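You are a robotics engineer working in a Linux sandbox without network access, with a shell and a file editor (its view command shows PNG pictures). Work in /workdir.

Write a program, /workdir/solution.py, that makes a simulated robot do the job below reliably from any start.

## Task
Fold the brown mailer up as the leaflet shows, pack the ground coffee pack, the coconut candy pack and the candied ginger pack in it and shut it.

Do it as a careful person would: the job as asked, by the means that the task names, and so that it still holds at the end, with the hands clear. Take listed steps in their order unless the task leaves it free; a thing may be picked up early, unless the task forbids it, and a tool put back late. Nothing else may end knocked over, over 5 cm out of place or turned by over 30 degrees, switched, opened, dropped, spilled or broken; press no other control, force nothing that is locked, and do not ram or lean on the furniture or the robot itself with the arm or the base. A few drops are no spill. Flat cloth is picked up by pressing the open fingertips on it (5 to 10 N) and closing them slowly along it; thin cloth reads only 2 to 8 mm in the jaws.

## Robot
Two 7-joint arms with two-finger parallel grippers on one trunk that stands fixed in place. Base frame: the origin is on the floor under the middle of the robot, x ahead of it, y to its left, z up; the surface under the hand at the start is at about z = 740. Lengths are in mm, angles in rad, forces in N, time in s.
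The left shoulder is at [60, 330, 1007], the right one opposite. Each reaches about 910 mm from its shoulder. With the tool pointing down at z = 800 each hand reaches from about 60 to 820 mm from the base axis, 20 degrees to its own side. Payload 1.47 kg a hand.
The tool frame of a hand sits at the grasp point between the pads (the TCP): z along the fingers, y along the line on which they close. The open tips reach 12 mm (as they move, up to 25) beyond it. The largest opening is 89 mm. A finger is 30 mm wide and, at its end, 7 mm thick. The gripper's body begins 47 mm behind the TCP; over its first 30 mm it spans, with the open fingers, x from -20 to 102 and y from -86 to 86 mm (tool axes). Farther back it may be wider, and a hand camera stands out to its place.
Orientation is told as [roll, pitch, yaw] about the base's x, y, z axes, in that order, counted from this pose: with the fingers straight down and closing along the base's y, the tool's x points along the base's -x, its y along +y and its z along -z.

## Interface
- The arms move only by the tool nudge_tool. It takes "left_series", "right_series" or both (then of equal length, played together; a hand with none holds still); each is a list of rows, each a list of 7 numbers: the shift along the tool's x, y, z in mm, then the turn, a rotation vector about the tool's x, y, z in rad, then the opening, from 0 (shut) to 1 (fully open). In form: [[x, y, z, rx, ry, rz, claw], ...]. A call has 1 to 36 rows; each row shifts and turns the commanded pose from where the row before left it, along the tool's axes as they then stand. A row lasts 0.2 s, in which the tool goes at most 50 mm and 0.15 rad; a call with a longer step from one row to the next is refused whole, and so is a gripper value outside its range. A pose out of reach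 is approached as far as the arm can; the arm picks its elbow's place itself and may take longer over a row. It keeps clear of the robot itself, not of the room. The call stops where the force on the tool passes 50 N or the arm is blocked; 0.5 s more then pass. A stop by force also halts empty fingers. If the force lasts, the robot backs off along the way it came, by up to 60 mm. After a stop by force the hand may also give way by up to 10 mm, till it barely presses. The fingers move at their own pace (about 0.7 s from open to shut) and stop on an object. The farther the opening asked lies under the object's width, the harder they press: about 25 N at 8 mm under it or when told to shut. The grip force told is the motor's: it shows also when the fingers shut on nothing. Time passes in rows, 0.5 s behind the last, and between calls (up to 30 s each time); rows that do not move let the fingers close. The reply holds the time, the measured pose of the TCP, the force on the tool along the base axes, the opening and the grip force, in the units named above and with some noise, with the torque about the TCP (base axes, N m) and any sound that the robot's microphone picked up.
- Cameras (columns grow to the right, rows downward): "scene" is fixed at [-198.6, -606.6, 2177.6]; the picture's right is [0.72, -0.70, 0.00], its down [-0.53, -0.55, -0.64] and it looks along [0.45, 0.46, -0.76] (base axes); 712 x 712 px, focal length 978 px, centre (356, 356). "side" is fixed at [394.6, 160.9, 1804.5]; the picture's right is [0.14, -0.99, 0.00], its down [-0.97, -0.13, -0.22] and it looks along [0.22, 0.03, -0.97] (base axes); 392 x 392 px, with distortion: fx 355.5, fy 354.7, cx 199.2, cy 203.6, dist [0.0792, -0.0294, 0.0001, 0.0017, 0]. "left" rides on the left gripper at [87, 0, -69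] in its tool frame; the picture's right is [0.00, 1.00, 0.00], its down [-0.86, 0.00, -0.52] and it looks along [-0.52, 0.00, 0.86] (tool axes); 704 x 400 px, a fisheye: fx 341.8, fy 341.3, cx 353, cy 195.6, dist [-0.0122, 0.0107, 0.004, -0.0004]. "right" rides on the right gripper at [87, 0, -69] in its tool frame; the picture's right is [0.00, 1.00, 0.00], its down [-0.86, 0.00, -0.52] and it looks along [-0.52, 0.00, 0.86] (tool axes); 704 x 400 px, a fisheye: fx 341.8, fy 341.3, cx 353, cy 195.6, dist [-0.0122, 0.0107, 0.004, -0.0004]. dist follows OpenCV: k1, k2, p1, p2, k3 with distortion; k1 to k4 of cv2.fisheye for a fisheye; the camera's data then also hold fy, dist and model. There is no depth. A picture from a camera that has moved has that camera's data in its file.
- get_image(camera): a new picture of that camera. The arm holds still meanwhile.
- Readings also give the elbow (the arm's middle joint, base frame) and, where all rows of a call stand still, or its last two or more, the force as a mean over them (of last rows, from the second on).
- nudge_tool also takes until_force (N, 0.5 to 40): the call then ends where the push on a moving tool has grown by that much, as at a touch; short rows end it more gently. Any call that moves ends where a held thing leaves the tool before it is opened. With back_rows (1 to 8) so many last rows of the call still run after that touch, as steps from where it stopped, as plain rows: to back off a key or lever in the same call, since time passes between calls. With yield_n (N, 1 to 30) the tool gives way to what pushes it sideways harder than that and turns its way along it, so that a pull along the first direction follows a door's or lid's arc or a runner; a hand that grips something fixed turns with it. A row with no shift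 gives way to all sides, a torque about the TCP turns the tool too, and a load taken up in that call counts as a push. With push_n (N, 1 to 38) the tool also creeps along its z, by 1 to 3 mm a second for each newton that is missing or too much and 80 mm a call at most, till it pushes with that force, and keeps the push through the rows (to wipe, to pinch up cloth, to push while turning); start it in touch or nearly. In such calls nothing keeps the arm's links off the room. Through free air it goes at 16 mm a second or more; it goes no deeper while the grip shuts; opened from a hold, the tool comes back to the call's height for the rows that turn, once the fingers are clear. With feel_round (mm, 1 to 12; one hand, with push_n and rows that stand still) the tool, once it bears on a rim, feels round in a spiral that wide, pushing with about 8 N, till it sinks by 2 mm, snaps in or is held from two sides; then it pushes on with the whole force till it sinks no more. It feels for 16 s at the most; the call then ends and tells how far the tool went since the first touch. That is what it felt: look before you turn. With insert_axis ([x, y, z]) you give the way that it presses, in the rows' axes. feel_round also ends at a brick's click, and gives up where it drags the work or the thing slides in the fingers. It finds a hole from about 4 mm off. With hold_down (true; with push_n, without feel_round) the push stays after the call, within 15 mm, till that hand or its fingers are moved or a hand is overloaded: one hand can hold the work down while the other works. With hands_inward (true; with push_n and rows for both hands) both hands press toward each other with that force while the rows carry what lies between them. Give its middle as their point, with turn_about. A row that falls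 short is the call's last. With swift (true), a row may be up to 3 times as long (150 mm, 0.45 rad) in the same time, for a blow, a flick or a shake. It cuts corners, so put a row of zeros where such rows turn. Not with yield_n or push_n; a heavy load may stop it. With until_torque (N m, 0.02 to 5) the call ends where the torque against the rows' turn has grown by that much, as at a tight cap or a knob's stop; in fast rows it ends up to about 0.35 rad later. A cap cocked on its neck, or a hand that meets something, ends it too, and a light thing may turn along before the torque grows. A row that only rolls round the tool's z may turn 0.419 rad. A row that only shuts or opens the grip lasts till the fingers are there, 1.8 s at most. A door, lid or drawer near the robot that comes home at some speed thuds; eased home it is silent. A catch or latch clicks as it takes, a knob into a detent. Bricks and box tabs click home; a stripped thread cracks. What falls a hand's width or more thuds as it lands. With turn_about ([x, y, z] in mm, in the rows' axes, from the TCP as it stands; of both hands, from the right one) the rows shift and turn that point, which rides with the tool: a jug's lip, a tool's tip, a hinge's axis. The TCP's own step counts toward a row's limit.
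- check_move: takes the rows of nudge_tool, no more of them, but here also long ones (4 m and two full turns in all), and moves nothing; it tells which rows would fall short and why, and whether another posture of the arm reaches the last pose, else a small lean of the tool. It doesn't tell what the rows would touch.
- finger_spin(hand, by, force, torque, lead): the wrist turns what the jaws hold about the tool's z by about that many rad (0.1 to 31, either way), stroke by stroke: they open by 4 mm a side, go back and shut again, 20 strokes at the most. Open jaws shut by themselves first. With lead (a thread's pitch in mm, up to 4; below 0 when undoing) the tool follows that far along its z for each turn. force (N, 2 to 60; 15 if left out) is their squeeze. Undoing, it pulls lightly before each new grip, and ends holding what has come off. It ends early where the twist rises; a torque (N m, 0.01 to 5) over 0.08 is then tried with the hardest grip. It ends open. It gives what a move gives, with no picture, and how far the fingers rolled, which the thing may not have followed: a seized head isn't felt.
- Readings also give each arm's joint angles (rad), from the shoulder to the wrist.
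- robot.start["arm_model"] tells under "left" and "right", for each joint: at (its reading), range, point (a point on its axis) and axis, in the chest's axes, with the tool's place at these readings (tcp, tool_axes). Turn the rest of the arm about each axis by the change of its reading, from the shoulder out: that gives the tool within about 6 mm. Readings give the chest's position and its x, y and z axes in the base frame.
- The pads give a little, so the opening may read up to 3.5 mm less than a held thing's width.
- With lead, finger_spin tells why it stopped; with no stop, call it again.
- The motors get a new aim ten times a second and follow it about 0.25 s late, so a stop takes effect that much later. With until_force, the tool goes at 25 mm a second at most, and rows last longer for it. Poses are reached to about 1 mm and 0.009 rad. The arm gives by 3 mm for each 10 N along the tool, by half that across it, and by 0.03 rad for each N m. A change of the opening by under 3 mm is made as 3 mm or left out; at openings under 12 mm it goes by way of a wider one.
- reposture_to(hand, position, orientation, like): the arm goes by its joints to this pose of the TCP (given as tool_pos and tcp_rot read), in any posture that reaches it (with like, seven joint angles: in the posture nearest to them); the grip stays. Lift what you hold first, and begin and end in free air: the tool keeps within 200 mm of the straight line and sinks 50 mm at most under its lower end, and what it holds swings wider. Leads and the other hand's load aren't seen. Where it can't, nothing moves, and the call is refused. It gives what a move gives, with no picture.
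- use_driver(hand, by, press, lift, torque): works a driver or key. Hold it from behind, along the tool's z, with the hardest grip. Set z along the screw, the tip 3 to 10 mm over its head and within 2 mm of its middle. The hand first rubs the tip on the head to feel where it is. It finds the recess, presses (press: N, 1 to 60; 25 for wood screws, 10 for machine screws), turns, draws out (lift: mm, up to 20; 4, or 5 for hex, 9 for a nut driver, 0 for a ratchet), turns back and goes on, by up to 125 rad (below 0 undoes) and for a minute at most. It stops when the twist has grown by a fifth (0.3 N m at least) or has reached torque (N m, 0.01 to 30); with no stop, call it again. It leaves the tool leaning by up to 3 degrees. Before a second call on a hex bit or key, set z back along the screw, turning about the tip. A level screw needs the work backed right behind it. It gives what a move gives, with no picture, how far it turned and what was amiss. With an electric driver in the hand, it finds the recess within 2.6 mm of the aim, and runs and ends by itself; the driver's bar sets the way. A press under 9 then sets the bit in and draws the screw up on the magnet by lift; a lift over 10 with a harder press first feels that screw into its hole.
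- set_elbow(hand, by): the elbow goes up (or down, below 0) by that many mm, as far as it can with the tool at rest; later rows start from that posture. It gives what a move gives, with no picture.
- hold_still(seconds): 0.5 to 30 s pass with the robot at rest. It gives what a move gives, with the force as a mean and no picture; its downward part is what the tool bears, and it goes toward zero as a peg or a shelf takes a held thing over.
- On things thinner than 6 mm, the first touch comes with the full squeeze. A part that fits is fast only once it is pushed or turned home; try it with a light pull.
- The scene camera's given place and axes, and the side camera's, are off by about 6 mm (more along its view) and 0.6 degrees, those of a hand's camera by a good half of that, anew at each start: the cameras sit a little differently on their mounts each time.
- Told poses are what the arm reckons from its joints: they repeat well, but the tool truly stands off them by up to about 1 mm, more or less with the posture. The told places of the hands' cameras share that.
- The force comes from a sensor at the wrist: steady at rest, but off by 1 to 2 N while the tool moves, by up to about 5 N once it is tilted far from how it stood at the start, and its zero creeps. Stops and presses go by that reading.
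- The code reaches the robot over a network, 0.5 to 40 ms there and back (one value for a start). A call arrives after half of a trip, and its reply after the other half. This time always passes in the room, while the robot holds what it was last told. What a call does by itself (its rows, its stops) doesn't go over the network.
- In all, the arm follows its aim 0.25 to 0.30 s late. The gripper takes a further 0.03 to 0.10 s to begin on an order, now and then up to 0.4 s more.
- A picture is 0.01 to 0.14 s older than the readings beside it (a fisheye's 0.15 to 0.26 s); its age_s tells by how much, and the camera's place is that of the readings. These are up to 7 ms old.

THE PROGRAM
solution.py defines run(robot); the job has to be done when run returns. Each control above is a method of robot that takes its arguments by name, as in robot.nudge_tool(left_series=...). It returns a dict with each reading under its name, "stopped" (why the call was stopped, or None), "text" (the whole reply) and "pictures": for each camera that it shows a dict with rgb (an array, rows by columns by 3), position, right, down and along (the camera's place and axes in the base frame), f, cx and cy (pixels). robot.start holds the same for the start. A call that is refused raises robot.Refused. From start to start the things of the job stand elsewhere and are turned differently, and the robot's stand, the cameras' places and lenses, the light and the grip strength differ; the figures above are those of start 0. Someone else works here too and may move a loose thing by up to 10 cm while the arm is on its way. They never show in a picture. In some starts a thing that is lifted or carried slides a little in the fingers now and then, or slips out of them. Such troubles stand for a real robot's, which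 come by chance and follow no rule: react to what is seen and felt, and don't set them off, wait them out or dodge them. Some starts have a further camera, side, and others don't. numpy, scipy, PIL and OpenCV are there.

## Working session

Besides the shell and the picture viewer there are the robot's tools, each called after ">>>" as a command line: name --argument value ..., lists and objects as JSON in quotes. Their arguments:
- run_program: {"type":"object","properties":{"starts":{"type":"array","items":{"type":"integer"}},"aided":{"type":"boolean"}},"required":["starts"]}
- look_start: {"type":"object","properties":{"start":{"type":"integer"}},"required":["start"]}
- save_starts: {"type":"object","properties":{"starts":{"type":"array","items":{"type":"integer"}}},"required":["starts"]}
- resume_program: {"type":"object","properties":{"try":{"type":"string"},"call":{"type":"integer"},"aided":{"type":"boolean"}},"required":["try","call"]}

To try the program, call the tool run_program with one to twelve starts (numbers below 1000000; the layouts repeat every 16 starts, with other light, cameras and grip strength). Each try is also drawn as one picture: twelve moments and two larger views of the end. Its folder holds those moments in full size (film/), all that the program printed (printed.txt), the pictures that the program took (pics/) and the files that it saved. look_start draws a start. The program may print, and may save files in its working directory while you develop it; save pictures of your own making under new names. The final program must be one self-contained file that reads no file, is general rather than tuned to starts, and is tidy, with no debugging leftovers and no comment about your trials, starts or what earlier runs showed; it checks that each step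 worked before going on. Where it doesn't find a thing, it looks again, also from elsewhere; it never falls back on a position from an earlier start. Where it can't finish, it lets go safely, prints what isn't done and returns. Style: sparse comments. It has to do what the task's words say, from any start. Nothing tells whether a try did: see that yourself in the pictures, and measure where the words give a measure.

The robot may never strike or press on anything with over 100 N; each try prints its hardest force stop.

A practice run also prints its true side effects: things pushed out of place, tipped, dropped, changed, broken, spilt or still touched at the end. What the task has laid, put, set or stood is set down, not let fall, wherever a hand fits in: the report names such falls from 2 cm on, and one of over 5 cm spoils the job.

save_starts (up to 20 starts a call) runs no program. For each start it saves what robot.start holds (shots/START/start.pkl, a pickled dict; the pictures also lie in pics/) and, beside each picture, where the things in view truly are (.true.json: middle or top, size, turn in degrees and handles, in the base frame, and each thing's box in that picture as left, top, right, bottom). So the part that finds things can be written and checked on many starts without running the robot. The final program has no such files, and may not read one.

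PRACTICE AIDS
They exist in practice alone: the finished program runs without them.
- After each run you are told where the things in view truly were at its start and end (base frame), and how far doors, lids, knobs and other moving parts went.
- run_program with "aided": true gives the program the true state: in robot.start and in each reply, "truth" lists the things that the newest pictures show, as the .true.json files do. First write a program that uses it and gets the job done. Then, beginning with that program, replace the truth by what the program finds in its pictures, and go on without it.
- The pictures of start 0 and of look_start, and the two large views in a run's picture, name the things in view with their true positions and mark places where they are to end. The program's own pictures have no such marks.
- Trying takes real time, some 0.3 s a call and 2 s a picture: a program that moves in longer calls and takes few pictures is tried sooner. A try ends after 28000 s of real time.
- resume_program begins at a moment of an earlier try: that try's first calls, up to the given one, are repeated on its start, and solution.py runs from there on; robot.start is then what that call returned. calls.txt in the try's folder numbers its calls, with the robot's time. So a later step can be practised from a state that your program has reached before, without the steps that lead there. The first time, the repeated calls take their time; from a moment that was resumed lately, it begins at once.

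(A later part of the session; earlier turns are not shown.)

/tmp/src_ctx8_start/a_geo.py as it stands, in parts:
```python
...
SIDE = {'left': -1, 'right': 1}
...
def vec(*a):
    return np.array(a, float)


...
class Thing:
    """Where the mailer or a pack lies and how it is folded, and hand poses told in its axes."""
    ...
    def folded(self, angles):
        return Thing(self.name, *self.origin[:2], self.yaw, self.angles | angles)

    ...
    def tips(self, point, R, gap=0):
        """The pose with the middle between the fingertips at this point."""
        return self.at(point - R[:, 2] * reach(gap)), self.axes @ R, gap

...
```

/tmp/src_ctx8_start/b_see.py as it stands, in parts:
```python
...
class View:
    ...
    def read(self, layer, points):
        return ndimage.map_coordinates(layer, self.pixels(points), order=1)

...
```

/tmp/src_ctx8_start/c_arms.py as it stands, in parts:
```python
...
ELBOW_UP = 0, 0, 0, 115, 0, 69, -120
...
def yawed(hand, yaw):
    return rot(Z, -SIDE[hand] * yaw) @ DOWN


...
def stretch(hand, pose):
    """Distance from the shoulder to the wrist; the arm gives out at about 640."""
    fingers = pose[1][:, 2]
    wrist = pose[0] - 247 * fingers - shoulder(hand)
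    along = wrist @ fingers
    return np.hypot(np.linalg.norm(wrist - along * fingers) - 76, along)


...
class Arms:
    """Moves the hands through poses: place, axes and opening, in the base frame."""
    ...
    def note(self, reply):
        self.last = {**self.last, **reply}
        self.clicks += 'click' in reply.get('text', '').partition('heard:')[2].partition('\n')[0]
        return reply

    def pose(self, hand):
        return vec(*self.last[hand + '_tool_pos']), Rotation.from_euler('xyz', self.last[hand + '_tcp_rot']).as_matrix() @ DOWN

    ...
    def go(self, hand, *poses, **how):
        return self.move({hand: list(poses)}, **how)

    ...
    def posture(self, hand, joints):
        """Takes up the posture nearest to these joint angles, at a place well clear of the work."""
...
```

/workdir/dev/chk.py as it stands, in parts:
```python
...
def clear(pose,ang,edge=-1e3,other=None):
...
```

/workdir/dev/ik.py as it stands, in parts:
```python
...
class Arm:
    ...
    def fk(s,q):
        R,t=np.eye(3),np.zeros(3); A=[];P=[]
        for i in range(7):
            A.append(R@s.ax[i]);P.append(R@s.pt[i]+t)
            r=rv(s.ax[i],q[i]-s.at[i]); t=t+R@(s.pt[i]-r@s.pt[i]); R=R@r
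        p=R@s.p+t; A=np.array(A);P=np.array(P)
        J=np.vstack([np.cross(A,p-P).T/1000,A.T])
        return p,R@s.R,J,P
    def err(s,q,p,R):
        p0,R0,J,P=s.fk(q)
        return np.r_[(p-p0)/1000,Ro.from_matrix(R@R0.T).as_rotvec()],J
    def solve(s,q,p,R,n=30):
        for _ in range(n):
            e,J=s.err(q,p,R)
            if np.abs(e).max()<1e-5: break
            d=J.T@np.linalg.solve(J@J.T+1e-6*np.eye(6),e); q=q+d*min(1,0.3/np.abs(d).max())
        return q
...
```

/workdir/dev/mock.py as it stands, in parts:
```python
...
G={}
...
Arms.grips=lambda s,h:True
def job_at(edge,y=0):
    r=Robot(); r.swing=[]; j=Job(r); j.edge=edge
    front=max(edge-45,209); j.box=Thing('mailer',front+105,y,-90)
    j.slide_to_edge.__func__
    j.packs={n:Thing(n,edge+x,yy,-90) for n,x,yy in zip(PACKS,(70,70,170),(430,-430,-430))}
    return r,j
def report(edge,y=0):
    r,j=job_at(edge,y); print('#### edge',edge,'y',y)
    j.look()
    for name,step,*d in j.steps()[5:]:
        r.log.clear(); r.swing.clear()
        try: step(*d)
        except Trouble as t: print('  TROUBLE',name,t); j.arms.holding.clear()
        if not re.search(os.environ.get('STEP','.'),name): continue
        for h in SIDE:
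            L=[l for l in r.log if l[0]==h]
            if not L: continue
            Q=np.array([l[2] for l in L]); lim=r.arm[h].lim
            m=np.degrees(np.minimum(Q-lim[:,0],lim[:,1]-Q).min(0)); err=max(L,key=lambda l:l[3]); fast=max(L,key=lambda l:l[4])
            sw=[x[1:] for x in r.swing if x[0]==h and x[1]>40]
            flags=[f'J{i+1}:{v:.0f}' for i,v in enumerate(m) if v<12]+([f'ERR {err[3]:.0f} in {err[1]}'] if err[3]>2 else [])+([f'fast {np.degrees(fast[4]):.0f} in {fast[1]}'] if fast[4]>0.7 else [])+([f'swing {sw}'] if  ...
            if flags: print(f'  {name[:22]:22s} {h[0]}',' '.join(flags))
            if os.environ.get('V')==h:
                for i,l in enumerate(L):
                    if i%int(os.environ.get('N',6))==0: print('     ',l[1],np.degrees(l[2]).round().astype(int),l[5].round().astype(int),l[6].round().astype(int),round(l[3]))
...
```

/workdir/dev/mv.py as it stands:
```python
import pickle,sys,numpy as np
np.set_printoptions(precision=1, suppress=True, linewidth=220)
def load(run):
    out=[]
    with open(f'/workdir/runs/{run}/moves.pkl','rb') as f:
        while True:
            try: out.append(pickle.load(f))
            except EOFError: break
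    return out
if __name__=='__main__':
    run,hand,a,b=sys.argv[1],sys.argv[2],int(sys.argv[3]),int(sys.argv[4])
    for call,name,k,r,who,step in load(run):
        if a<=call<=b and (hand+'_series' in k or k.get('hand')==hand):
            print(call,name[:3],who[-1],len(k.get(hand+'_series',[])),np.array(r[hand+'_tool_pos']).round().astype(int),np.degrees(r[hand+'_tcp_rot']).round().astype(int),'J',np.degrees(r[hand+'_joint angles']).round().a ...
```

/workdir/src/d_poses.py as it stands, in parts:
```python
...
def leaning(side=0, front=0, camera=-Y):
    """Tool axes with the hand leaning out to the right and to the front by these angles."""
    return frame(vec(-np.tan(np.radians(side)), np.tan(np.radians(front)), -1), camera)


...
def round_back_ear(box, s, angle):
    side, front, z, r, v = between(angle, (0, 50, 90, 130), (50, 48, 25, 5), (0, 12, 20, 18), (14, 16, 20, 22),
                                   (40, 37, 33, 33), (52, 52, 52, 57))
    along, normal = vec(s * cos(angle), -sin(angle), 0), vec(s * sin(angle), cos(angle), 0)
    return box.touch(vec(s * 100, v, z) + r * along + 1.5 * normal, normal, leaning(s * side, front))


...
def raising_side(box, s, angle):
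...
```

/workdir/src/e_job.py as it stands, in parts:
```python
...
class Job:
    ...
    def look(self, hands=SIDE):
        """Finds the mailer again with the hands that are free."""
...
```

```bash
cd /workdir/dev; cat ik.py; python3 - <<'E'
import sys; sys.path.insert(0,'/workdir/dev')
from ik import *
from mv import load
a=Arm('left'); print(np.degrees(a.lim).round())
for c,n,k,r,w,s in load('056_start24'):
    if 'forearm' in (r['stopped'] or ''):
        f=a.fk(np.array(r['left_joint angles'])); print(r['left_elbow'],[np.round(x,2) for x in f[2][3:5]],[np.round(x) for x in f[3][2:6]])
E
```

```text
import pickle,numpy as np,sys
sys.path.insert(0,'/workdir/dev')
from scipy.spatial.transform import Rotation as Ro
from mv import load
DOWN=np.diag([-1.,1,-1])
M=pickle.load(open('/workdir/shots/0/start.pkl','rb'))['arm_model']
CH=np.array([0,0,1007.1])
def rv(a,t):
    K=np.array([[0,-a[2],a[1]],[a[2],0,-a[0]],[-a[1],a[0],0]])
    return np.eye(3)+np.sin(t)*K+(1-np.cos(t))*K@K
class Arm:
    def __init__(s,hand):
        m=M[hand]; s.at=np.array(m['at']); s.ax=np.array(m['axis']); s.ax/=np.linalg.norm(s.ax,axis=1)[:,None]; s.pt=np.array(m['point'])+CH; s.lim=np.array(m['range'])
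        s.p=np.array(m['tcp'])+CH; s.R=Ro.from_matrix(np.array(m['tool_axes']).T).as_matrix()
    def fk(s,q):
        R,t=np.eye(3),np.zeros(3); A=[];P=[]
        for i in range(7):
            A.append(R@s.ax[i]);P.append(R@s.pt[i]+t)
            r=rv(s.ax[i],q[i]-s.at[i]); t=t+R@(s.pt[i]-r@s.pt[i]); R=R@r
        p=R@s.p+t; A=np.array(A);P=np.array(P)
        J=np.vstack([np.cross(A,p-P).T/1000,A.T])
        return p,R@s.R,J,P
    def err(s,q,p,R):
        p0,R0,J,P=s.fk(q)
        return np.r_[(p-p0)/1000,Ro.from_matrix(R@R0.T).as_rotvec()],J
    def solve(s,q,p,R,n=30):
        for _ in range(n):
            e,J=s.err(q,p,R)
            if np.abs(e).max()<1e-5: break
            d=J.T@np.linalg.solve(J@J.T+1e-6*np.eye(6),e); q=q+d*min(1,0.3/np.abs(d).max())
        return q
    def manifold(s,q,p,R,step=0.1,n=200):
        out=[];last=None
        for _ in range(n):
            J=s.fk(q)[2]; v=np.linalg.svd(J)[2][-1]
            if last is not None and v@last<0: v=-v
            last=v; q=s.solve(q+step*v,p,R); out.append(q)
        return np.array(out)
def pose(r,h): return np.array(r[h+'_tool_pos']),Ro.from_euler('xyz',r[h+'_tcp_rot']).as_matrix()@DOWN
def track(a,q,p,R,n=6):
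    for _ in range(n):
        e,J=a.err(q,p,R)
        if np.abs(e).max()<2e-4: break
        J=J.copy()
        for _ in range(4):
            d=J.T@np.linalg.solve(J@J.T+1e-5*np.eye(6),e)
            d*=min(1,0.25/max(np.abs(d).max(),1e-9))
            bad=((q>=a.lim[:,1]-1e-6)&(d>0))|((q<=a.lim[:,0]+1e-6)&(d<0))
            if not bad.any(): break
            J[:,bad]=0
        q=np.clip(q+d,a.lim[:,0],a.lim[:,1])
    return q
[[-175.  175.]
 [-116.  118.]
 [-175.  175.]
 [  -3.  181.]
 [-175.  175.]
 [ -95.  178.]
 [-175.  175.]]
[110.0, 550.7, 1199.9] [array([ 0. , -1. ,  0. ,  0.1, -0.8,  0.5,  0. ]), array([ 0. , -0. , -0.8,  0.6,  0.6,  0.8,  0.3])] [array([  58.,  555., 1194.]), array([ 110.,  551., 1201.]), array([ 419.,  398., 1134.]), array([ 419.,  398., 1134.])]
[111.0, 545.0, 1206.0] [array([ 0. , -1. ,  0. ,  0.1, -0.8,  0.5,  0. ]), array([ 0. , -0. , -0.8,  0.7,  0.6,  0.8,  0.3])] [array([  59.,  550., 1201.]), array([ 111.,  545., 1207.]), array([ 419.,  394., 1131.]), array([ 419.,  394., 1131.])]
[115.0, 559.9, 1187.0] [array([ 0. , -1. , -0. ,  0.2, -0.8,  0.5,  0. ]), array([ 0. ,  0. , -0.8,  0.6,  0.6,  0.8,  0.3])] [array([  63.,  566., 1181.]), array([ 115.,  560., 1188.]), array([ 423.,  401., 1132.]), array([ 423.,  401., 1132.])]
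```

```bash
cd /workdir/dev; python3 - <<'E'
s=open('mock.py').read()
s=s.replace("def job_at(", '''def shelf(a,q,edge):
    _,_,J,P=a.fk(q); ax=J[3:,3]; ax=ax*np.sign(np.cross(P[3]-P[1],P[4]-P[3])@ax)*SIGN
    pts=np.array([P[3]+t*ax for t in (-20,40,100)]+[P[2]]); best=1e9
    for lo,hi in (((-900,630,1070),(edge-352,900,1105)),((-900,645,1105),(edge-365,900,1170))):
        best=min(best,np.linalg.norm(pts-np.clip(pts,lo,hi),axis=1).min())
    return best-55
SIGN=1
_a=ik.Arm('left'); _q=np.radians([-91,50,99,130,-35,60,-133])
if shelf(_a,_q,430)>20: SIGN=-1
def job_at(''')
s=s.replace("            if flags: print(", "            if h=='left':\n                c=min((shelf(r.arm[h],l[2],edge),l[1],tuple(l[6].round())) for l in L)\n                if c[0]<60: flags.append(f'SHELF {c[0]:.0f} {c[1]} {np.int32(c[2])}')\n            if flags: print(")
s=s.replace("for x in r.swing if x[0]==h and x[1]>40]","for x in r.swing if x[0]==h and x[1]>140]")
open('mock.py','w').write(s)
E
cd ..; python3 dev/mock.py 430 480 & sleep 0.1; wait
```

```text
#### edge 430.0 y 0
  crease the back wall   l J7:0
  crease the back wall   r fast 41 in reach_under_front
  fold the left ears     l SHELF 17 fold_ears [ 190  578 1108]
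  fold the left side     l SHELF -24 curl_side [ 102  597 1133]
  put the coffee pack in l J7:9
  put the coconut pack i l J7:9
  put the coconut pack i r J7:10
  put the ginger pack in l J7:10
  put the ginger pack in r J7:3
  fold the left wing     l SHELF 40 fold_wing [ 134  537 1207]
  fold the left wing     r J7:4
  fold the right wing    r J7:8
  shut the lid           l SHELF -41 tuck_in [ 120  615 1067]
#### edge 480.0 y 0
  fold the left ears     l J7:10 SHELF 11 fold_ears [ 221  562 1101]
  fold the right ears    r J7:10
  fold the left side     l SHELF -30 curl_side [ 143  577 1151]
  put the coffee pack in l J7:12
  put the coconut pack i l J7:12
  TROUBLE put the ginger pack in the ginger pack lies out of reach
  fold the left wing     l SHELF 30 fold_wing [ 170  525 1203]
  fold the left wing     r J7:11
  shut the lid           l J7:12 SHELF -38 tuck_in [ 156  605 1068]
```

```bash
cd /workdir; cat dev/seeds.py | head -30; cat > dev/mani.py <<'E'
import sys; sys.path.insert(0,'/workdir/dev')
from mock import *
def manifold(pose,hand='left',edge=430,tries=60):
    a=ik.Arm(hand); rng=np.random.default_rng(0); out=[]
    for _ in range(tries*4):
        q=a.solve(rng.uniform(a.lim[:,0],a.lim[:,1])*0.8,pose[0],pose[1],60)
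        if np.abs(a.err(q,pose[0],pose[1])[0]).max()>1e-3: continue
        q=(q+np.pi)%(2*np.pi)-np.pi
        m=np.degrees(np.minimum(q-a.lim[:,0],a.lim[:,1]-q)); e=a.fk(q)[3][3]
        if m.min()>3 and e[2]>950 and abs(q[4])<2.4: out.append((e,q,m.min(),shelf(a,q,edge)))
    out.sort(key=lambda o:o[0][1]); last=None
    for sheet in (1,-1):
        last=None
        for e,q,m,c in out:
            if q[1]*sheet>0 and (last is None or abs(e[1]-last)>35):
                last=e[1]; print('   ',e.round(),np.degrees(q).round().astype(int),'margin',round(m),'shelf',round(c))
if __name__=='__main__':
    box=Thing('mailer',float(sys.argv[1]),float(sys.argv[2]),-90)
    for name,p in (('holder',box.tips(vec(-97,-10,61),leaning(-65))),('holder cam back',box.tips(vec(-97,-10,61),leaning(-65,0,Y))),('side18',raising_side(box,-1,18)),('side60',raising_side(box,-1,60)),('ear',round_back_ear(box,-1,-15))):
        print(name); manifold(p)
E
python3 dev/mani.py 498 0
```

```text
import sys,os,re; sys.path.insert(0,'/workdir/dev')
from mock import *
def segments(edge):
    r,j=job_at(edge); segs={h:[] for h in SIDE}; cur=[None]
    rp,nd=r.reposture_to,r.nudge_tool
    def rep(hand,**k):
        out=rp(hand=hand,**k); segs[hand].append([cur[0],r.cmd[hand],[]]); return out
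    def nudge(**k):
        for h in SIDE:
            p,R=r.cmd[h]
            for row in k.get(h+'_series',[]):
                row=np.array(row)
                if np.abs(row[:6]).max()>1e-6 and segs[h]:
                    p,R=p+R@row[:3],R@Ro.from_rotvec(row[3:6]).as_matrix(); segs[h][-1][2].append((p,R)); 
                    if len(segs[h][-1][2])==6: segs[h][-1][0]=cur[0]
        return nd(**k)
    r.reposture_to,r.nudge_tool=rep,nudge
    j.look()
    for name,step,*d in j.steps()[5:]:
        cur[0]=name
        try: step(*d)
        except Trouble: j.arms.holding.clear()
    return r,segs
def seed(h,p,R,kind):
    t=bearing(h,p); y=swing_and_yaw(h,R)[1]
    a,b,c,d,e=kind
    return np.radians([t+a,b,c,120,d,72,t+y-180+e])
KINDS={'up':(0,0,0,0,0),'out+':(-90,40,90,-28,28),'OUT+':(-75,65,90,-50,45),'out-':(90,-40,-90,-28,28),'in+':(90,30,-90,22,-22),'in-':(-90,-30,90,22,-22)}
if __name__=='__main__':
  for edge in map(float,sys.argv[2:]):
holder
    [ 195.   65. 1001.] [ 73  90 -83 133 137 138 138] margin 28 shelf 521
    [ 217.  133. 1165.] [ 63  54 -68 129 106 108 120] margin 52 shelf 420
    [ 223.  185. 1209.] [ 53  41 -56 129  98  95 118] margin 52 shelf 367
    [ 227.  228. 1231.] [ 42  33 -43 129  92  86 117] margin 52 shelf 324
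    [ 229.  263. 1243.] [ 30  29 -29 129  88  78 117] margin 52 shelf 290
    [ 231.  302. 1249.] [ 13  26 -11 129  83  71 118] margin 52 shelf 255
    [ 233.  346. 1249.] [ -9  26  12 129  77  62 119] margin 52 shelf 217
    [ 233.  382. 1244.] [-25  28  29 129  72  56 121] margin 52 shelf 188
    [ 233.  417. 1233.] [-37  33  42 130  67  49 124] margin 51 shelf 161
    [ 232.  454. 1216.] [-47  39  53 131  59  42 127] margin 48 shelf 132
    [ 229.  491. 1192.] [-55  46  61 132  49  35 134] margin 41 shelf 105
    [ 223.  531. 1154.] [-62  56  67 134  33  28 145] margin 30 shelf 85
    [ 212.  570. 1097.] [-68  69  70 136   5  24 165] margin 10 shelf 43
    [ 196.   65. 1011.] [-107  -88   98  133  135  137  136] margin 28 shelf 517
    [ 216.  123. 1153.] [-116  -57  110  129  108  111  121] margin 52 shelf 431
    [ 224.  187. 1211.] [-127  -40  125  129   97   94  118] margin 48 shelf 364
    [ 231.  293. 1248.] [-163  -26  164  129   84   73  118] margin 11 shelf 263
    [ 316.  414. 1134.] [ 158  -55 -160  105 -118  -57  -61] margin 15 shelf 197
    [ 231.  463. 1211.] [ 131  -40 -125  131   57   40  129] margin 44 shelf 125
    [ 228.  502. 1182.] [ 123  -49 -117  133   45   33  136] margin 39 shelf 99
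    [ 216.  557. 1119.] [ 114  -64 -111  135   16   25  157] margin 18 shelf 57
    [175. 599. 954.] [ 103  -97 -107  132  -50   36 -156] margin 19 shelf 58
holder cam back
    [ 198.   67. 1023.] [ 72  85 -82 132 132 135 -46] margin 33 shelf 512
    [ 221.  165. 1195.] [ 57  45 -60 129 100  99 -61] margin 52 shelf 387
    [ 225.  208. 1222.] [ 48  36 -49 129  94  90 -62] margin 52 shelf 343
    [ 228.  243. 1237.] [ 37  31 -37 129  90  82 -63] margin 52 shelf 309
    [ 230.  286. 1247.] [ 20  27 -19 129  85  74 -62] margin 52 shelf 270
    [ 232.  333. 1250.] [ -2  25   5 129  79  65 -61] margin 52 shelf 228
    [ 321.  378. 1142.] [ -12   53    8  106 -109  -64  114] margin 31 shelf 223
    [ 233.  417. 1233.] [-37  33  42 130  67  49 -56] margin 51 shelf 161
    [ 232.  454. 1216.] [-47  39  53 131  59  42 -53] margin 50 shelf 132
    [ 229.  491. 1192.] [-55  46  61 132  49  35 -47] margin 49 shelf 105
    [ 224.  527. 1158.] [-61  55  67 134  35  29 -37] margin 47 shelf 87
    [ 213.  566. 1104.] [-67  67  70 136   9  24 -18] margin 45 shelf 47
    [ 206.   82. 1083.] [-110  -73  102  131  120  125  -53] margin 43 shelf 481
    [ 215.  121. 1151.] [-116  -57  110  130  108  111  -59] margin 51 shelf 433
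    [ 221.  160. 1191.] [-122  -46  118  129  101  101  -61] margin 52 shelf 392
    [ 226.  214. 1225.] [-134  -35  133  129   94   88  -62] margin 41 shelf 337
    [ 229.  258. 1241.] [-148  -29  148  129   88   79  -63] margin 27 shelf 295
    [ 233.  345. 1249.] [ 172  -26 -169  129   78   63  -61] margin 3 shelf 218
    [ 233.  396. 1240.] [ 150  -30 -145  130   70   53  -58] margin 25 shelf 177
    [ 308.  453. 1116.] [ 148  -60 -147  103 -131  -49  128] margin 27 shelf 173
    [ 229.  495. 1189.] [ 124  -47 -118  132   48   34  -46] margin 49 shelf 103
    [ 220.  546. 1136.] [ 116  -60 -111  135   24   26  -29] margin 46 shelf 72
    [ 190.  598. 1008.] [ 106  -87 -109  134  -34   29   13] margin 29 shelf 25
side18
    [ 162.   51. 1026.] [ 80  86 -90 136 105 112 127] margin 32 shelf 524
    [ 167.  119. 1188.] [ 76  50 -77 136  86  78 124] margin 45 shelf 426
    [ 170.  163. 1227.] [ 71  38 -70 136  80  67 126] margin 45 shelf 377
    [ 288.  211. 1157.] [  37   53  -55  117 -100  -74  -66] margin 21 shelf 362
    [ 177.  247. 1268.] [ 51  21 -47 137  67  50 130] margin 44 shelf 293
    [ 180.  295. 1277.] [ 25  15 -20 138  59  42 135] margin 40 shelf 248
    [ 182.  334. 1279.] [ -7  14  12 139  51  36 140] margin 35 shelf 212
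    [ 183.  383. 1273.] [-39  19  43 141  38  29 149] margin 26 shelf 166
    [ 183.  423. 1262.] [-54  25  57 142  23  25 160] margin 15 shelf 129
    [ 265.  519. 1112.] [-53  66  75 112 132 -47  39] margin 43 shelf 112
    [ 165.  575. 1140.] [ -78   60   73  139  -51   36 -147] margin 28 shelf 15
    [ 150.  610. 1052.] [ -82   79   79  137  -69   52 -137] margin 38 shelf -28
    [ 162.   51. 1024.] [-100  -87   90  136  105  113  127] margin 29 shelf 525
    [ 165.   93. 1154.] [-102  -58   99  136   90   86  124] margin 45 shelf 454
    [ 173.  198. 1249.] [-115  -30  117  136   75   60  127] margin 45 shelf 341
    [ 285.  258. 1188.] [-154  -44  139  116 -109  -63  -62] margin 21 shelf 314
    [ 280.  316. 1207.] [-172  -38  161  114 -123  -52  -53] margin 3 shelf 258
    [ 183.  383. 1273.] [ 141  -19 -137  141   38   29  149] margin 26 shelf 166
    [ 183.  443. 1254.] [ 121  -28 -119  143   14   24  166] margin 9 shelf 111
    [ 178.  504. 1217.] [ 111  -40 -113  142  -17   24 -171] margin 4 shelf 58
    [ 173.  541. 1184.] [ 106  -49 -110  141  -35   29 -158] margin 17 shelf 27
    [ 157.  598. 1093.] [ 100  -70 -104  138  -62   44 -140] margin 35 shelf -15
side60
    [ 131.   42. 1037.] [ 86  86 -99 136 106 114 137] margin 32 shelf 528
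    [ 118.  106. 1194.] [ 88  50 -89 135  88  81 134] margin 41 shelf 433
    [ 255.  143. 1132.] [ 55  62 -74 117 -88 -89 -58] margin 6 shelf 426
    [ 252.  190. 1187.] [ 47  47 -62 117 -99 -75 -56] margin 20 shelf 372
    [ 129.  232. 1280.] [ 79  19 -71 136  70  52 139] margin 36 shelf 302
    [ 248.  272. 1230.] [  25   33  -33  115 -115  -57  -49] margin 38 shelf 287
    [ 141.  310. 1293.] [ 19   6  -9 138  56  39 146] margin 29 shelf 229
    [ 149.  364. 1289.] [-50  12  61 140  43  31 155] margin 20 shelf 180
    [ 165.  482. 1241.] [ -72   35   79  142   -8   23 -168] margin 7 shelf 81
    [290. 518. 994.] [-49  95 104 116 100 -73  68] margin 22 shelf 154
    [ 172.  562. 1156.] [ -76   58   82  139  -49   34 -139] margin 36 shelf 38
    [ 174.  600. 1060.] [ -77   79   87  137  -69   51 -127] margin 39 shelf -6
    [ 130.   43. 1046.] [-93 -84  82 136 105 112 136] margin 32 shelf 525
    [ 119.   97. 1183.] [-91 -53  90 135  89  84 133] margin 42 shelf 445
    [ 123.  177. 1254.] [-94 -31  99 136  78  63 135] margin 40 shelf 356
    [ 250.  218. 1206.] [-138  -41  126  116 -104  -68  -55] margin 27 shelf 342
    [ 134.  268. 1288.] [-113  -12  122  137   64   46  142] margin 33 shelf 268
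    [ 154.  398. 1281.] [ 119  -18 -107  141   31   27  163] margin 12 shelf 149
    [ 165.  481. 1241.] [ 109  -35 -101  142   -7   23 -169] margin 6 shelf 81
    [291. 517. 987.] [131 -96 -76 116  99 -75  68] margin 20 shelf 159
    [ 172.  562. 1157.] [ 104  -58  -98  139  -49   34 -139] margin 36 shelf 38
    [175. 601. 963.] [ 103  -99  -88  135  -81   69 -123] margin 17 shelf 64
ear
    [ 244.   96. 1006.] [ 62  89 -84 112 126 121 138] margin 29 shelf 500
    [ 257.  137. 1120.] [ 54  63 -66 110 104  99 129] margin 46 shelf 429
    [ 262.  175. 1161.] [ 47  53 -55 110  94  87 127] margin 48 shelf 388
    [ 267.  219. 1190.] [ 37  44 -40 110  86  77 127] margin 48 shelf 344
    [ 270.  258. 1206.] [ 25  39 -26 110  79  68 128] margin 47 shelf 309
    [ 347.  295. 1079.] [  12   67  -26   75 -100  -78  -49] margin 17 shelf 309
    [ 346.  335. 1088.] [   1   64   -8   74 -115  -68  -44] margin 27 shelf 273
    [ 344.  373. 1085.] [ -10   65   10   72 -132  -60  -37] margin 35 shelf 246
    [ 274.  411. 1198.] [-28  42  36 113  45  40 143] margin 32 shelf 185
    [ 272.  450. 1178.] [-39  48  47 115  31  35 151] margin 24 shelf 159
    [ 255.  544. 1075.] [ -57   72   66  115  -23   33 -171] margin 4 shelf 93
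    [240.  96. 973.] [-117  -96   93  113  134  126  142] margin 20 shelf 510
    [ 264.  193. 1175.] [-137  -49  131  110   91   83  127] margin 38 shelf 369
    [ 345.  262. 1059.] [-160  -72  139   76  -88  -87  -49] margin 8 shelf 345
    [ 343.  381. 1083.] [ 167  -65 -165   71 -137  -59  -34] margin 8 shelf 242
    [ 273.  429. 1190.] [ 147  -44 -139  114   39   38  146] margin 28 shelf 172
    [ 265.  506. 1131.] [ 130  -60 -121  116    3   30  170] margin 5 shelf 130
    [ 254.  546. 1071.] [ 122  -73 -114  115  -25   33 -170] margin 5 shelf 91
```

```bash
cd /workdir; cat > dev/scan.py <<'E'
import sys; sys.path.insert(0,'/workdir/dev')
from mock import *
def trial(edge,x,y,yaw,step,j2,hand='left'):
    r,j=job_at(edge); j.box=Thing('mailer',x,y,yaw); j.place=lambda:j.box
    if step=='roll_side' and hand=='right': j.box=j.box.folded({'left outer':90})
    G['ELBOW_OUT']=(-85,j2,95,108,-j2,75,-120+0.75*j2)
    j.look(); r.log.clear(); getattr(j,step)(hand)
    out=''
    for h in SIDE:
        L=[l for l in r.log if l[0]==h and l[1] not in('views','posture')]; Q=np.array([l[2] for l in L]); lim=r.arm[h].lim
        m=np.degrees(np.minimum(Q-lim[:,0],lim[:,1]-Q).min(0))
        out+=f' {h[0]} J{m.argmin()+1}:{m.min():3.0f} err{max(l[3] for l in L):3.0f} fast{np.degrees(max(l[4] for l in L)):3.0f} str{max(stretch(h,(l[5],r.arm[h].fk(l[2])[1])) for l in L):4.0f}'
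        if h=='left': out+=f' shelf{min(shelf(r.arm[h],l[2],edge) for l in L):4.0f} |'
    print(step,edge,x,y,yaw,'j2',j2,out,flush=True)
if __name__=='__main__':
    for t in eval(sys.argv[1]): trial(*t)
E
python3 dev/scan.py "[(430,x,y,-90,'roll_side',j) for x,y in ((498,0),(540,-60)) for j in (8,14,20,28)]" > /tmp/a & python3 dev/scan.py "[(430,x,y,-90,'roll_side',j) for x,y in ((540,0),(540,-110)) for j in (8,14,20,28)]" > /tmp/b; wait; cat /tmp/a /tmp/b
```

```text
roll_side 430 498 0 -90 j2 8  l J7:  9 err  0 fast 10 str 461 shelf  -1 | r J7: 20 err  0 fast  8 str 394
roll_side 430 498 0 -90 j2 14  l J7: 15 err  0 fast 10 str 461 shelf -24 | r J7: 20 err  0 fast  8 str 394
roll_side 430 498 0 -90 j2 20  l J7: 21 err  0 fast  9 str 461 shelf -25 | r J7: 20 err  0 fast  8 str 394
roll_side 430 498 0 -90 j2 28  l J7: 27 err  0 fast  9 str 461 shelf -17 | r J7: 20 err  0 fast  8 str 394
roll_side 430 540 -60 -90 j2 8  l J7: 15 err  0 fast  9 str 479 shelf  62 | r J7: 10 err  0 fast  8 str 409
roll_side 430 540 -60 -90 j2 14  l J7: 21 err  0 fast  9 str 479 shelf  53 | r J7: 10 err  0 fast  8 str 409
roll_side 430 540 -60 -90 j2 20  l J7: 26 err  0 fast  9 str 479 shelf  48 | r J7: 10 err  0 fast  8 str 409
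roll_side 430 540 -60 -90 j2 28  l J7: 32 err  0 fast  9 str 479 shelf  30 | r J7: 10 err  0 fast  8 str 409
roll_side 430 540 0 -90 j2 8  l J7:  9 err  0 fast  9 str 465 shelf  22 | r J7: 19 err  0 fast  8 str 428
roll_side 430 540 0 -90 j2 14  l J7: 15 err  0 fast  9 str 465 shelf  12 | r J7: 19 err  0 fast  8 str 428
roll_side 430 540 0 -90 j2 20  l J7: 20 err  0 fast  9 str 465 shelf  12 | r J7: 19 err  0 fast  8 str 428
roll_side 430 540 0 -90 j2 28  l J7: 25 err  0 fast  8 str 465 shelf  -1 | r J7: 19 err  0 fast  8 str 428
roll_side 430 540 -110 -90 j2 8  l J7: 20 err  0 fast  9 str 513 shelf  96 | r J7:  0 err  0 fast  9 str 400
roll_side 430 540 -110 -90 j2 14  l J7: 26 err  0 fast  9 str 513 shelf  86 | r J7:  0 err  0 fast  9 str 400
roll_side 430 540 -110 -90 j2 20  l J7: 31 err  0 fast  9 str 513 shelf  77 | r J7:  0 err  0 fast  9 str 400
roll_side 430 540 -110 -90 j2 28  l J7: 37 err  0 fast  9 str 513 shelf  63 | r J7:  0 err  0 fast  9 str 400
```

```bash
cd /workdir; python3 dev/scan.py "[(e,max(e+60,314),y,-90,'fold_ears',j) for e in (229,380,430) for y in (-30,30) for j in (16,22,28)]" > /tmp/a & python3 dev/scan.py "[(e,max(e+60,314),y,-90,'fold_ears',j) for e in (480,531) for y in (-30,30) for j in (16,22,28)]+[(430,540,0,-90,'fold_wing',j) for j in (16,22)]" > /tmp/b; wait; cat /tmp/a /tmp/b
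```

```text
fold_ears 229 314 -30 -90 j2 16  l J7:  0 err  0 fast 95 str 457 shelf 103 | r J4: 21 err  0 fast  9 str 280
fold_ears 229 314 -30 -90 j2 22  l J7:  0 err  0 fast 95 str 457 shelf  98 | r J4: 21 err  0 fast  9 str 280
fold_ears 229 314 -30 -90 j2 28  l J7:  0 err  0 fast 95 str 457 shelf  96 | r J4: 21 err  0 fast  9 str 280
fold_ears 229 314 30 -90 j2 16  l J3:  0 err 28 fast 79 str 457 shelf  57 | r J4: 27 err  0 fast  8 str 321
fold_ears 229 314 30 -90 j2 22  l J3:  0 err 28 fast 79 str 457 shelf  52 | r J4: 27 err  0 fast  8 str 321
fold_ears 229 314 30 -90 j2 28  l J4: 10 err  0 fast 25 str 457 shelf  50 | r J4: 27 err  0 fast  8 str 321
fold_ears 380 440 -30 -90 j2 16  l J7:  6 err  0 fast 28 str 467 shelf  57 | r J4: 38 err  0 fast  7 str 361
fold_ears 380 440 -30 -90 j2 22  l J7: 12 err  0 fast 22 str 467 shelf  49 | r J4: 38 err  0 fast  7 str 361
fold_ears 380 440 -30 -90 j2 28  l J7: 17 err  0 fast 20 str 467 shelf  44 | r J4: 38 err  0 fast  7 str 361
fold_ears 380 440 30 -90 j2 16  l J7:  1 err  0 fast 28 str 467 shelf  21 | r J7: 43 err  0 fast  7 str 396
fold_ears 380 440 30 -90 j2 22  l J7:  7 err  0 fast 17 str 467 shelf  17 | r J7: 43 err  0 fast  7 str 396
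fold_ears 380 440 30 -90 j2 28  l J5:  0 err 11 fast 33 str 467 shelf  15 | r J7: 43 err  0 fast  7 str 396
fold_ears 430 490 -30 -90 j2 16  l J7:  7 err  0 fast 17 str 471 shelf  47 | r J7: 20 err  0 fast  8 str 399
fold_ears 430 490 -30 -90 j2 22  l J7: 11 err  0 fast 18 str 471 shelf  39 | r J7: 20 err  0 fast  8 str 399
fold_ears 430 490 -30 -90 j2 28  l J7: 15 err  0 fast 18 str 471 shelf  32 | r J7: 20 err  0 fast  8 str 399
fold_ears 430 490 30 -90 j2 16  l J7:  2 err  0 fast 16 str 471 shelf  16 | r J7: 27 err  0 fast  7 str 431
fold_ears 430 490 30 -90 j2 22  l J7:  6 err  0 fast 15 str 471 shelf  11 | r J7: 27 err  0 fast  7 str 431
fold_ears 430 490 30 -90 j2 28  l J7:  9 err  0 fast 16 str 471 shelf   7 | r J7: 27 err  0 fast  7 str 431
fold_ears 480 540 -30 -90 j2 16  l J7:  6 err  0 fast 14 str 491 shelf  40 | r J7: 19 err  0 fast  7 str 440
fold_ears 480 540 -30 -90 j2 22  l J7:  9 err  0 fast 13 str 491 shelf  33 | r J7: 19 err  0 fast  7 str 440
fold_ears 480 540 -30 -90 j2 28  l J7: 12 err  0 fast 12 str 491 shelf  24 | r J7: 19 err  0 fast  7 str 440
fold_ears 480 540 30 -90 j2 16  l J7:  1 err  0 fast 12 str 497 shelf  12 | r J7: 26 err  0 fast  7 str 469
fold_ears 480 540 30 -90 j2 22  l J7:  4 err  0 fast 11 str 497 shelf   5 | r J7: 26 err  0 fast  7 str 469
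fold_ears 480 540 30 -90 j2 28  l J7:  7 err  0 fast 12 str 497 shelf  -1 | r J7: 26 err  0 fast  7 str 469
fold_ears 531 591 -30 -90 j2 16  l J7:  4 err  0 fast 10 str 541 shelf  25 | r J7: 18 err  0 fast  7 str 482
fold_ears 531 591 -30 -90 j2 22  l J7:  7 err  0 fast  9 str 541 shelf  21 | r J7: 18 err  0 fast  7 str 482
fold_ears 531 591 -30 -90 j2 28  l J7:  9 err  0 fast 10 str 541 shelf  14 | r J7: 18 err  0 fast  7 str 482
fold_ears 531 591 30 -90 j2 16  l J7:  0 err  0 fast  9 str 547 shelf   8 | r J7: 25 err  0 fast  7 str 510
fold_ears 531 591 30 -90 j2 22  l J7:  2 err  0 fast 10 str 547 shelf   3 | r J7: 25 err  0 fast  7 str 510
fold_ears 531 591 30 -90 j2 28  l J7:  5 err  0 fast 10 str 547 shelf  -1 | r J7: 25 err  0 fast  7 str 510
fold_wing 430 540 0 -90 j2 16  l J7: 19 err  0 fast  6 str 496 shelf  87 | r J7: 21 err  0 fast 13 str 403
fold_wing 430 540 0 -90 j2 22  l J7: 22 err  0 fast  6 str 496 shelf  79 | r J7: 21 err  0 fast 13 str 403
```

```bash
cd /workdir; python3 - <<'E'
import sys; sys.path.insert(0,'/workdir/dev')
from mv import load
import numpy as np
for s in (16,17,18,19,20,21,24,26,27,28,30,31):
    last={}; out=[]
    for c,n,k,r,w,st in load(f'056_start{s}'):
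        if n=='reposture_to':
            h=k['hand']; a=np.degrees(last[h+'_joint angles'][:3]).round().astype(int); b=np.degrees(r[h+'_joint angles'][:3]).round().astype(int)
            up=abs(k['like'][0])<0.1
            if up and (abs(b[0])>25 or a[0]>60 or a[0]<-120) or not up and (abs(b[0]+82)>10 or a[0]>90): out.append(f"{c}{h[0]}{'U' if up else 'O'} {a}->{b}")
            if s==27 and c==145: print(r['text'][-500:],k)
        last=r
    print(s,' '.join(out).replace('  ',' '))
E
```

```text
16 43lU [ 17 37 -34]->[ 28  1 -29] 141rU [ 65  2 -67]->[ 38  1 -40] 154lU [101 -39 -81]->[ 7 1 -8]
17 5rU [ 66  2 -68]->[ 46  1 -47]
18 5rU [ 73  3 -76]->[ 31  1 -32] 158lU [ 99 -33 -83]->[ 9  1 -10] 624rU [-103  -5  99]->[-30  1 29]
19 5rU [ 95 -8 -93]->[ 24  1 -25] 58lU [-119  -1 117]->[-135  -1 133] 85lU [-122  -1 120]->[-162  -1 161] 91lU [-130  -1 129]->[-130  -1 128] 97lU [-114  -2 112]->[-94  0 93] 521rU [-52  1 51]->[-30  1 29] 543rU [-58  1 58]->[-39  1 38] 574rU [-50  1 48]->[-49  1 48] 586rU [-46  1 46]->[-46  1 46] 673rU [-115  -2 113]->[-136  -1 134]
20 5rU [ 98 -30 -84]->[ 10  1 -11] 144lU [101 -43 -79]->[ 8 1 -9] 608rU [-102  -3 100]->[-53  1 52]
21 76rU [-57  1 56]->[-37  1 36] 120lU [ 138  -1 -139]->[ 138  -1 -139] 147lU [ 97 -24 -86]->[ 12  1 -13] 237lU [ 94 -13 -89]->[ 13  1 -14] 683rU [-100  -4  97]->[-38  1 37]
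24 5rU [-133 -97  45]->[-8 1 7] 154lU [100 -40 -80]->[ 5 1 -6]
26 5rU [ 96 -22 -87]->[ 12  1 -13] 45rU [ 123  -1 -124]->[ 143  -1 -144] 71rU [ 96 -23 -86]->[ 12  1 -13]
int angles: [2.363, -0.012, -2.379, 1.909, -0.01, 1.22, -2.105]
left_elbow: [114.9, 333.0, 1300.1]
right_tool_pos: [361.1, -144.6, 980.3]
right_tcp_rot: [-0.002, -0.002, 0.005]
right_wrist_force: [0.3, 0.2, -0.3]
right_torque: [-0.03, 0.04, 0.0]
right_gripper_width: 0.0
right_grip_force: 15.1
right_joint angles: [0.77, -0.412, -0.192, 2.396, -0.086, 1.15, -2.519]
right_elbow: [17.0, -385.8, 1296.0]
chest position: [0.1, 0.0, 1007.0]
chest axes: [[1.0, 0.0, 0.0], [0.0, 1.0, 0.0], [0.0, 0.0, 1.0]] {'hand': 'left', 'position': [540.0, 340.0, 1010.0], 'like': [0.0, 0.0, 0.0, 2.007128639793479, 0.0, 1.2042771838760873, -2.0943951023931953], 'orientation': [0, 0, 1.0471975511965976]}
27 5lU [ 96 -21 -87]->[ 11  0 -12] 7rU [ 66  1 -68]->[ 36  1 -37] 81lU [ 96 -14 -90]->[ 13  1 -14] 145lU [ 136  -1 -137]->[ 135  -1 -136] 151lU [ 132  -1 -132]->[ 131  -1 -132] 180lU [ 134  -1 -134]->[ 133  -1 -134] 186lU [ 132  -2 -132]->[ 131  -1 -132] 215lU [ 133  -1 -134]->[ 132  -1 -133] 221lU [ 131  -1 -132]->[ 131  -1 -131]
28 5rU [ 97 -7 -95]->[ 47  0 -48] 129lU [107 -58 -73]->[ 7 1 -9] 566rU [-98 -7 94]->[-30  1 29]
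30 5rU [ 77  3 -80]->[ 45  1 -47] 141lU [103 -48 -77]->[ 6 1 -7] 660lU [-101  -5  97]->[-35  1 34]
31 5rU [ 76  3 -79]->[ 41  1 -43] 86lU [ 80  4 -83]->[ 16  1 -18] 197lU [ 96 -18 -88]->[ 12  1 -14] 659rU [-103  -4 100]->[-32  1 31]
```

```bash
cd /workdir; cat src/a_geo.py src/c_arms.py > solution.py; cat >> solution.py <<'E'

def run(robot):
    a = Arms(robot)
    a.go('right', (vec(400, -340, 1020), yawed('right', 45), None))
    h = 'left'
    J = lambda: np.degrees(a.last[h + '_joint angles'][:3]).round().astype(int).tolist()
    a.posture(h, ELBOW_UP)

    def twist(sign, j):
        a.posture(h, (85 * sign, 25, -90 * sign, 109, 0, 70, -120))
        a.posture(h, ELBOW_UP)
        a.posture(h, (95 * sign, -25, -88 * sign, 109, 0, 70, -120))
        a.go(h, (vec(400, 340, 1010), None, None))
        for k in (0.6, 1):
            a.go(h, (vec(540 - 120 * k, 340 - sign * 60, 1010), None, None))
        a.posture(h, (j * sign, -1, -j * sign, 109, 0, 70, -120))
        a.posture(h, (j * sign, -1, -j * sign, 109, 0, 70, -120))

    for way in ('out', 'same', 'elbow'):
        for sign, j in ((1, 140), (-1, 140), (1, 172)):
            twist(sign, j)
            out = [J()]
            if way == 'out':
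                a.posture(h, (-85, 20, 95, 108, -20, 75, -105))
            elif way == 'same':
                a.posture(h, (95 * sign, -25, -88 * sign, 109, 0, 70, -120))
            else:
                a.note(robot.set_elbow(hand=h, by=-25))
            out.append(J())
            a.posture(h, ELBOW_UP)
            print(way, out, J())
E
echo
```

```text
(no output)
```

>>> run_program --starts '[27]' --aided true

```text
start 27: the program ran to its end; ended at 228 s after 153 calls; force stops 0; side effects: none; picture: runs/058_start27/film.png
truly, at the start (base frame, mm): brown mailer middle [552.0, 119.0, 741.0], turned -135.0 degrees; ground coffee pack middle [494.0, 332.0, 751.0], turned -118.0 degrees; brown mailer inside top [555.0, 116.0, 743.0], turned -135.0 degrees; coconut candy pack middle [538.0, -194.0, 751.0], turned 68.0 degrees; candied ginger pack middle [682.0, -264.0, 751.0], turned 18.0 degrees; brown mailer front wall middle [496.0, 173.0, 741.0], turned to 0.0 degrees (shut 90.0, open 0.0); brown mailer left front ear middle [583.0, 260.0, 741.0], turned to -0.0 degrees (shut 90.0, open 0.0); brown mailer right front ear middle [411.0, 85.0, 741.0], turned to -0.0 degrees (shut 90.0, open 0.0); brown mailer left outer wall middle [643.0, 212.0, 741.0], turned to -0.0 degrees (shut 90.0, open 0.0); brown mailer right inner wall middle [419.0, -16.0, 741.0], turned to 0.0 degrees (shut 90.0, open 0.0); brown mailer right back ear middle [521.0, -22.0, 741.0], turned to 0.0 degrees (shut 90.0, open 0.0); brown mailer right wall top middle [440.0, 5.0, 741.0], turned to 0.0 degrees (shut 90.0, open 0.0); brown mailer left wall top middle [664.0, 233.0, 741.0], turned to -0.0 degrees (shut 90.0, open 0.0); brown mailer right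 lid wing middle [585.0, -69.0, 741.0], turned to 0.0 degrees (shut 90.0, open 0.0); brown mailer right outer wall middle [461.0, 26.0, 741.0], turned to -0.0 degrees (shut 90.0, open 0.0); brown mailer back wall middle [608.0, 64.0, 741.0], turned to -0.0 degrees (shut 90.0, open 0.0)
truly, at the end (base frame, mm): brown mailer middle [552.0, 119.0, 741.0], turned -135.0 degrees; ground coffee pack middle [494.0, 332.0, 751.0], turned -118.0 degrees; brown mailer inside top [555.0, 116.0, 743.0], turned -135.0 degrees; coconut candy pack middle [538.0, -194.0, 751.0], turned 68.0 degrees; candied ginger pack middle [682.0, -264.0, 751.0], turned 18.0 degrees; brown mailer left front ear middle [583.0, 260.0, 741.0], turned to -0.0 degrees (shut 90.0, open 0.0); brown mailer left wall top middle [664.0, 233.0, 741.0], turned to -0.0 degrees (shut 90.0, open 0.0); brown mailer left outer wall middle [643.0, 212.0, 741.0], turned to -0.0 degrees (shut 90.0, open 0.0); brown mailer left inner wall middle [684.0, 254.0, 741.0], turned to 0.0 degrees (shut 90.0, open 0.0); brown mailer front wall middle [496.0, 173.0, 741.0], turned to 0.0 degrees (shut 90.0, open 0.0); brown mailer left back ear middle [692.0, 152.0, 741.0], turned to 0.0 degrees (shut 90.0, open 0.0); brown mailer back wall middle [608.0, 64.0, 741.0], turned to -0.0 degrees (shut 90.0, open 0.0); brown mailer right front ear middle [411.0, 85.0, 741.0], turned to -0.0 degrees (shut 90.0, open 0.0); brown mailer left lid wing middle [740.0, 89.0, 741.0], turned to 0.0 degrees (shut 90.0, open 0.0); brown mailer right outer wall middle [461.0, 26.0, 741.0], turned to -0.0 degrees (shut 90.0, open 0.0); brown mailer right inner wall middle [419.0, -16.0, 741.0], turned to 0.0 degrees (shut 90.0, open 0.0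)
truly, parts that move: brown mailer front wall turns from 90 (shut) to 0 (open) degrees: 0 at the start, 0 to 0 on the way, 0 at the end; brown mailer left front ear turns from 90 (shut) to 0 (open) degrees: -0 at the start, -0 to -0 on the way, -0 at the end; brown mailer right front ear turns from 90 (shut) to 0 (open) degrees: -0 at the start, -0 to -0 on the way, -0 at the end; brown mailer left outer wall turns from 90 (shut) to 0 (open) degrees: -0 at the start, -0 to -0 on the way, -0 at the end; brown mailer right inner wall turns from 90 (shut) to 0 (open) degrees: 0 at the start, 0 to 0 on the way, 0 at the end; brown mailer right back ear turns from 90 (shut) to 0 (open) degrees: 0 at the start, 0 to 0 on the way, 0 at the end; brown mailer right wall top turns from 90 (shut) to 0 (open) degrees: 0 at the start, 0 to 0 on the way, 0 at the end; brown mailer left wall top turns from 90 (shut) to 0 (open) degrees: -0 at the start, -0 to -0 on the way, -0 at the end
out [[119, -1, -120], [-84, 21, 93]] [-12, 1, 11]
out [[-113, -1, 112], [-84, 21, 93]] [-4, 1, 3]
out [[136, -1, -137], [-84, 21, 93]] [-8, 1, 7]
same [[115, -1, -116], [95, -11, -91]] [15, 1, -17]
same [[-124, -1, 122], [-99, -7, 95]] [-43, 1, 41]
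same [[136, -1, -137], [95, -11, -91]] [20, 1, -21]
elbow [[116, -1, -116], [96, -23, -86]] [10, 1, -11]
elbow [[-132, -1, 131], [-98, -23, 86]] [-15, 1, 14]
elbow [[124, -1, -125], [97, -25, -86]] [11, 1, -12]
```

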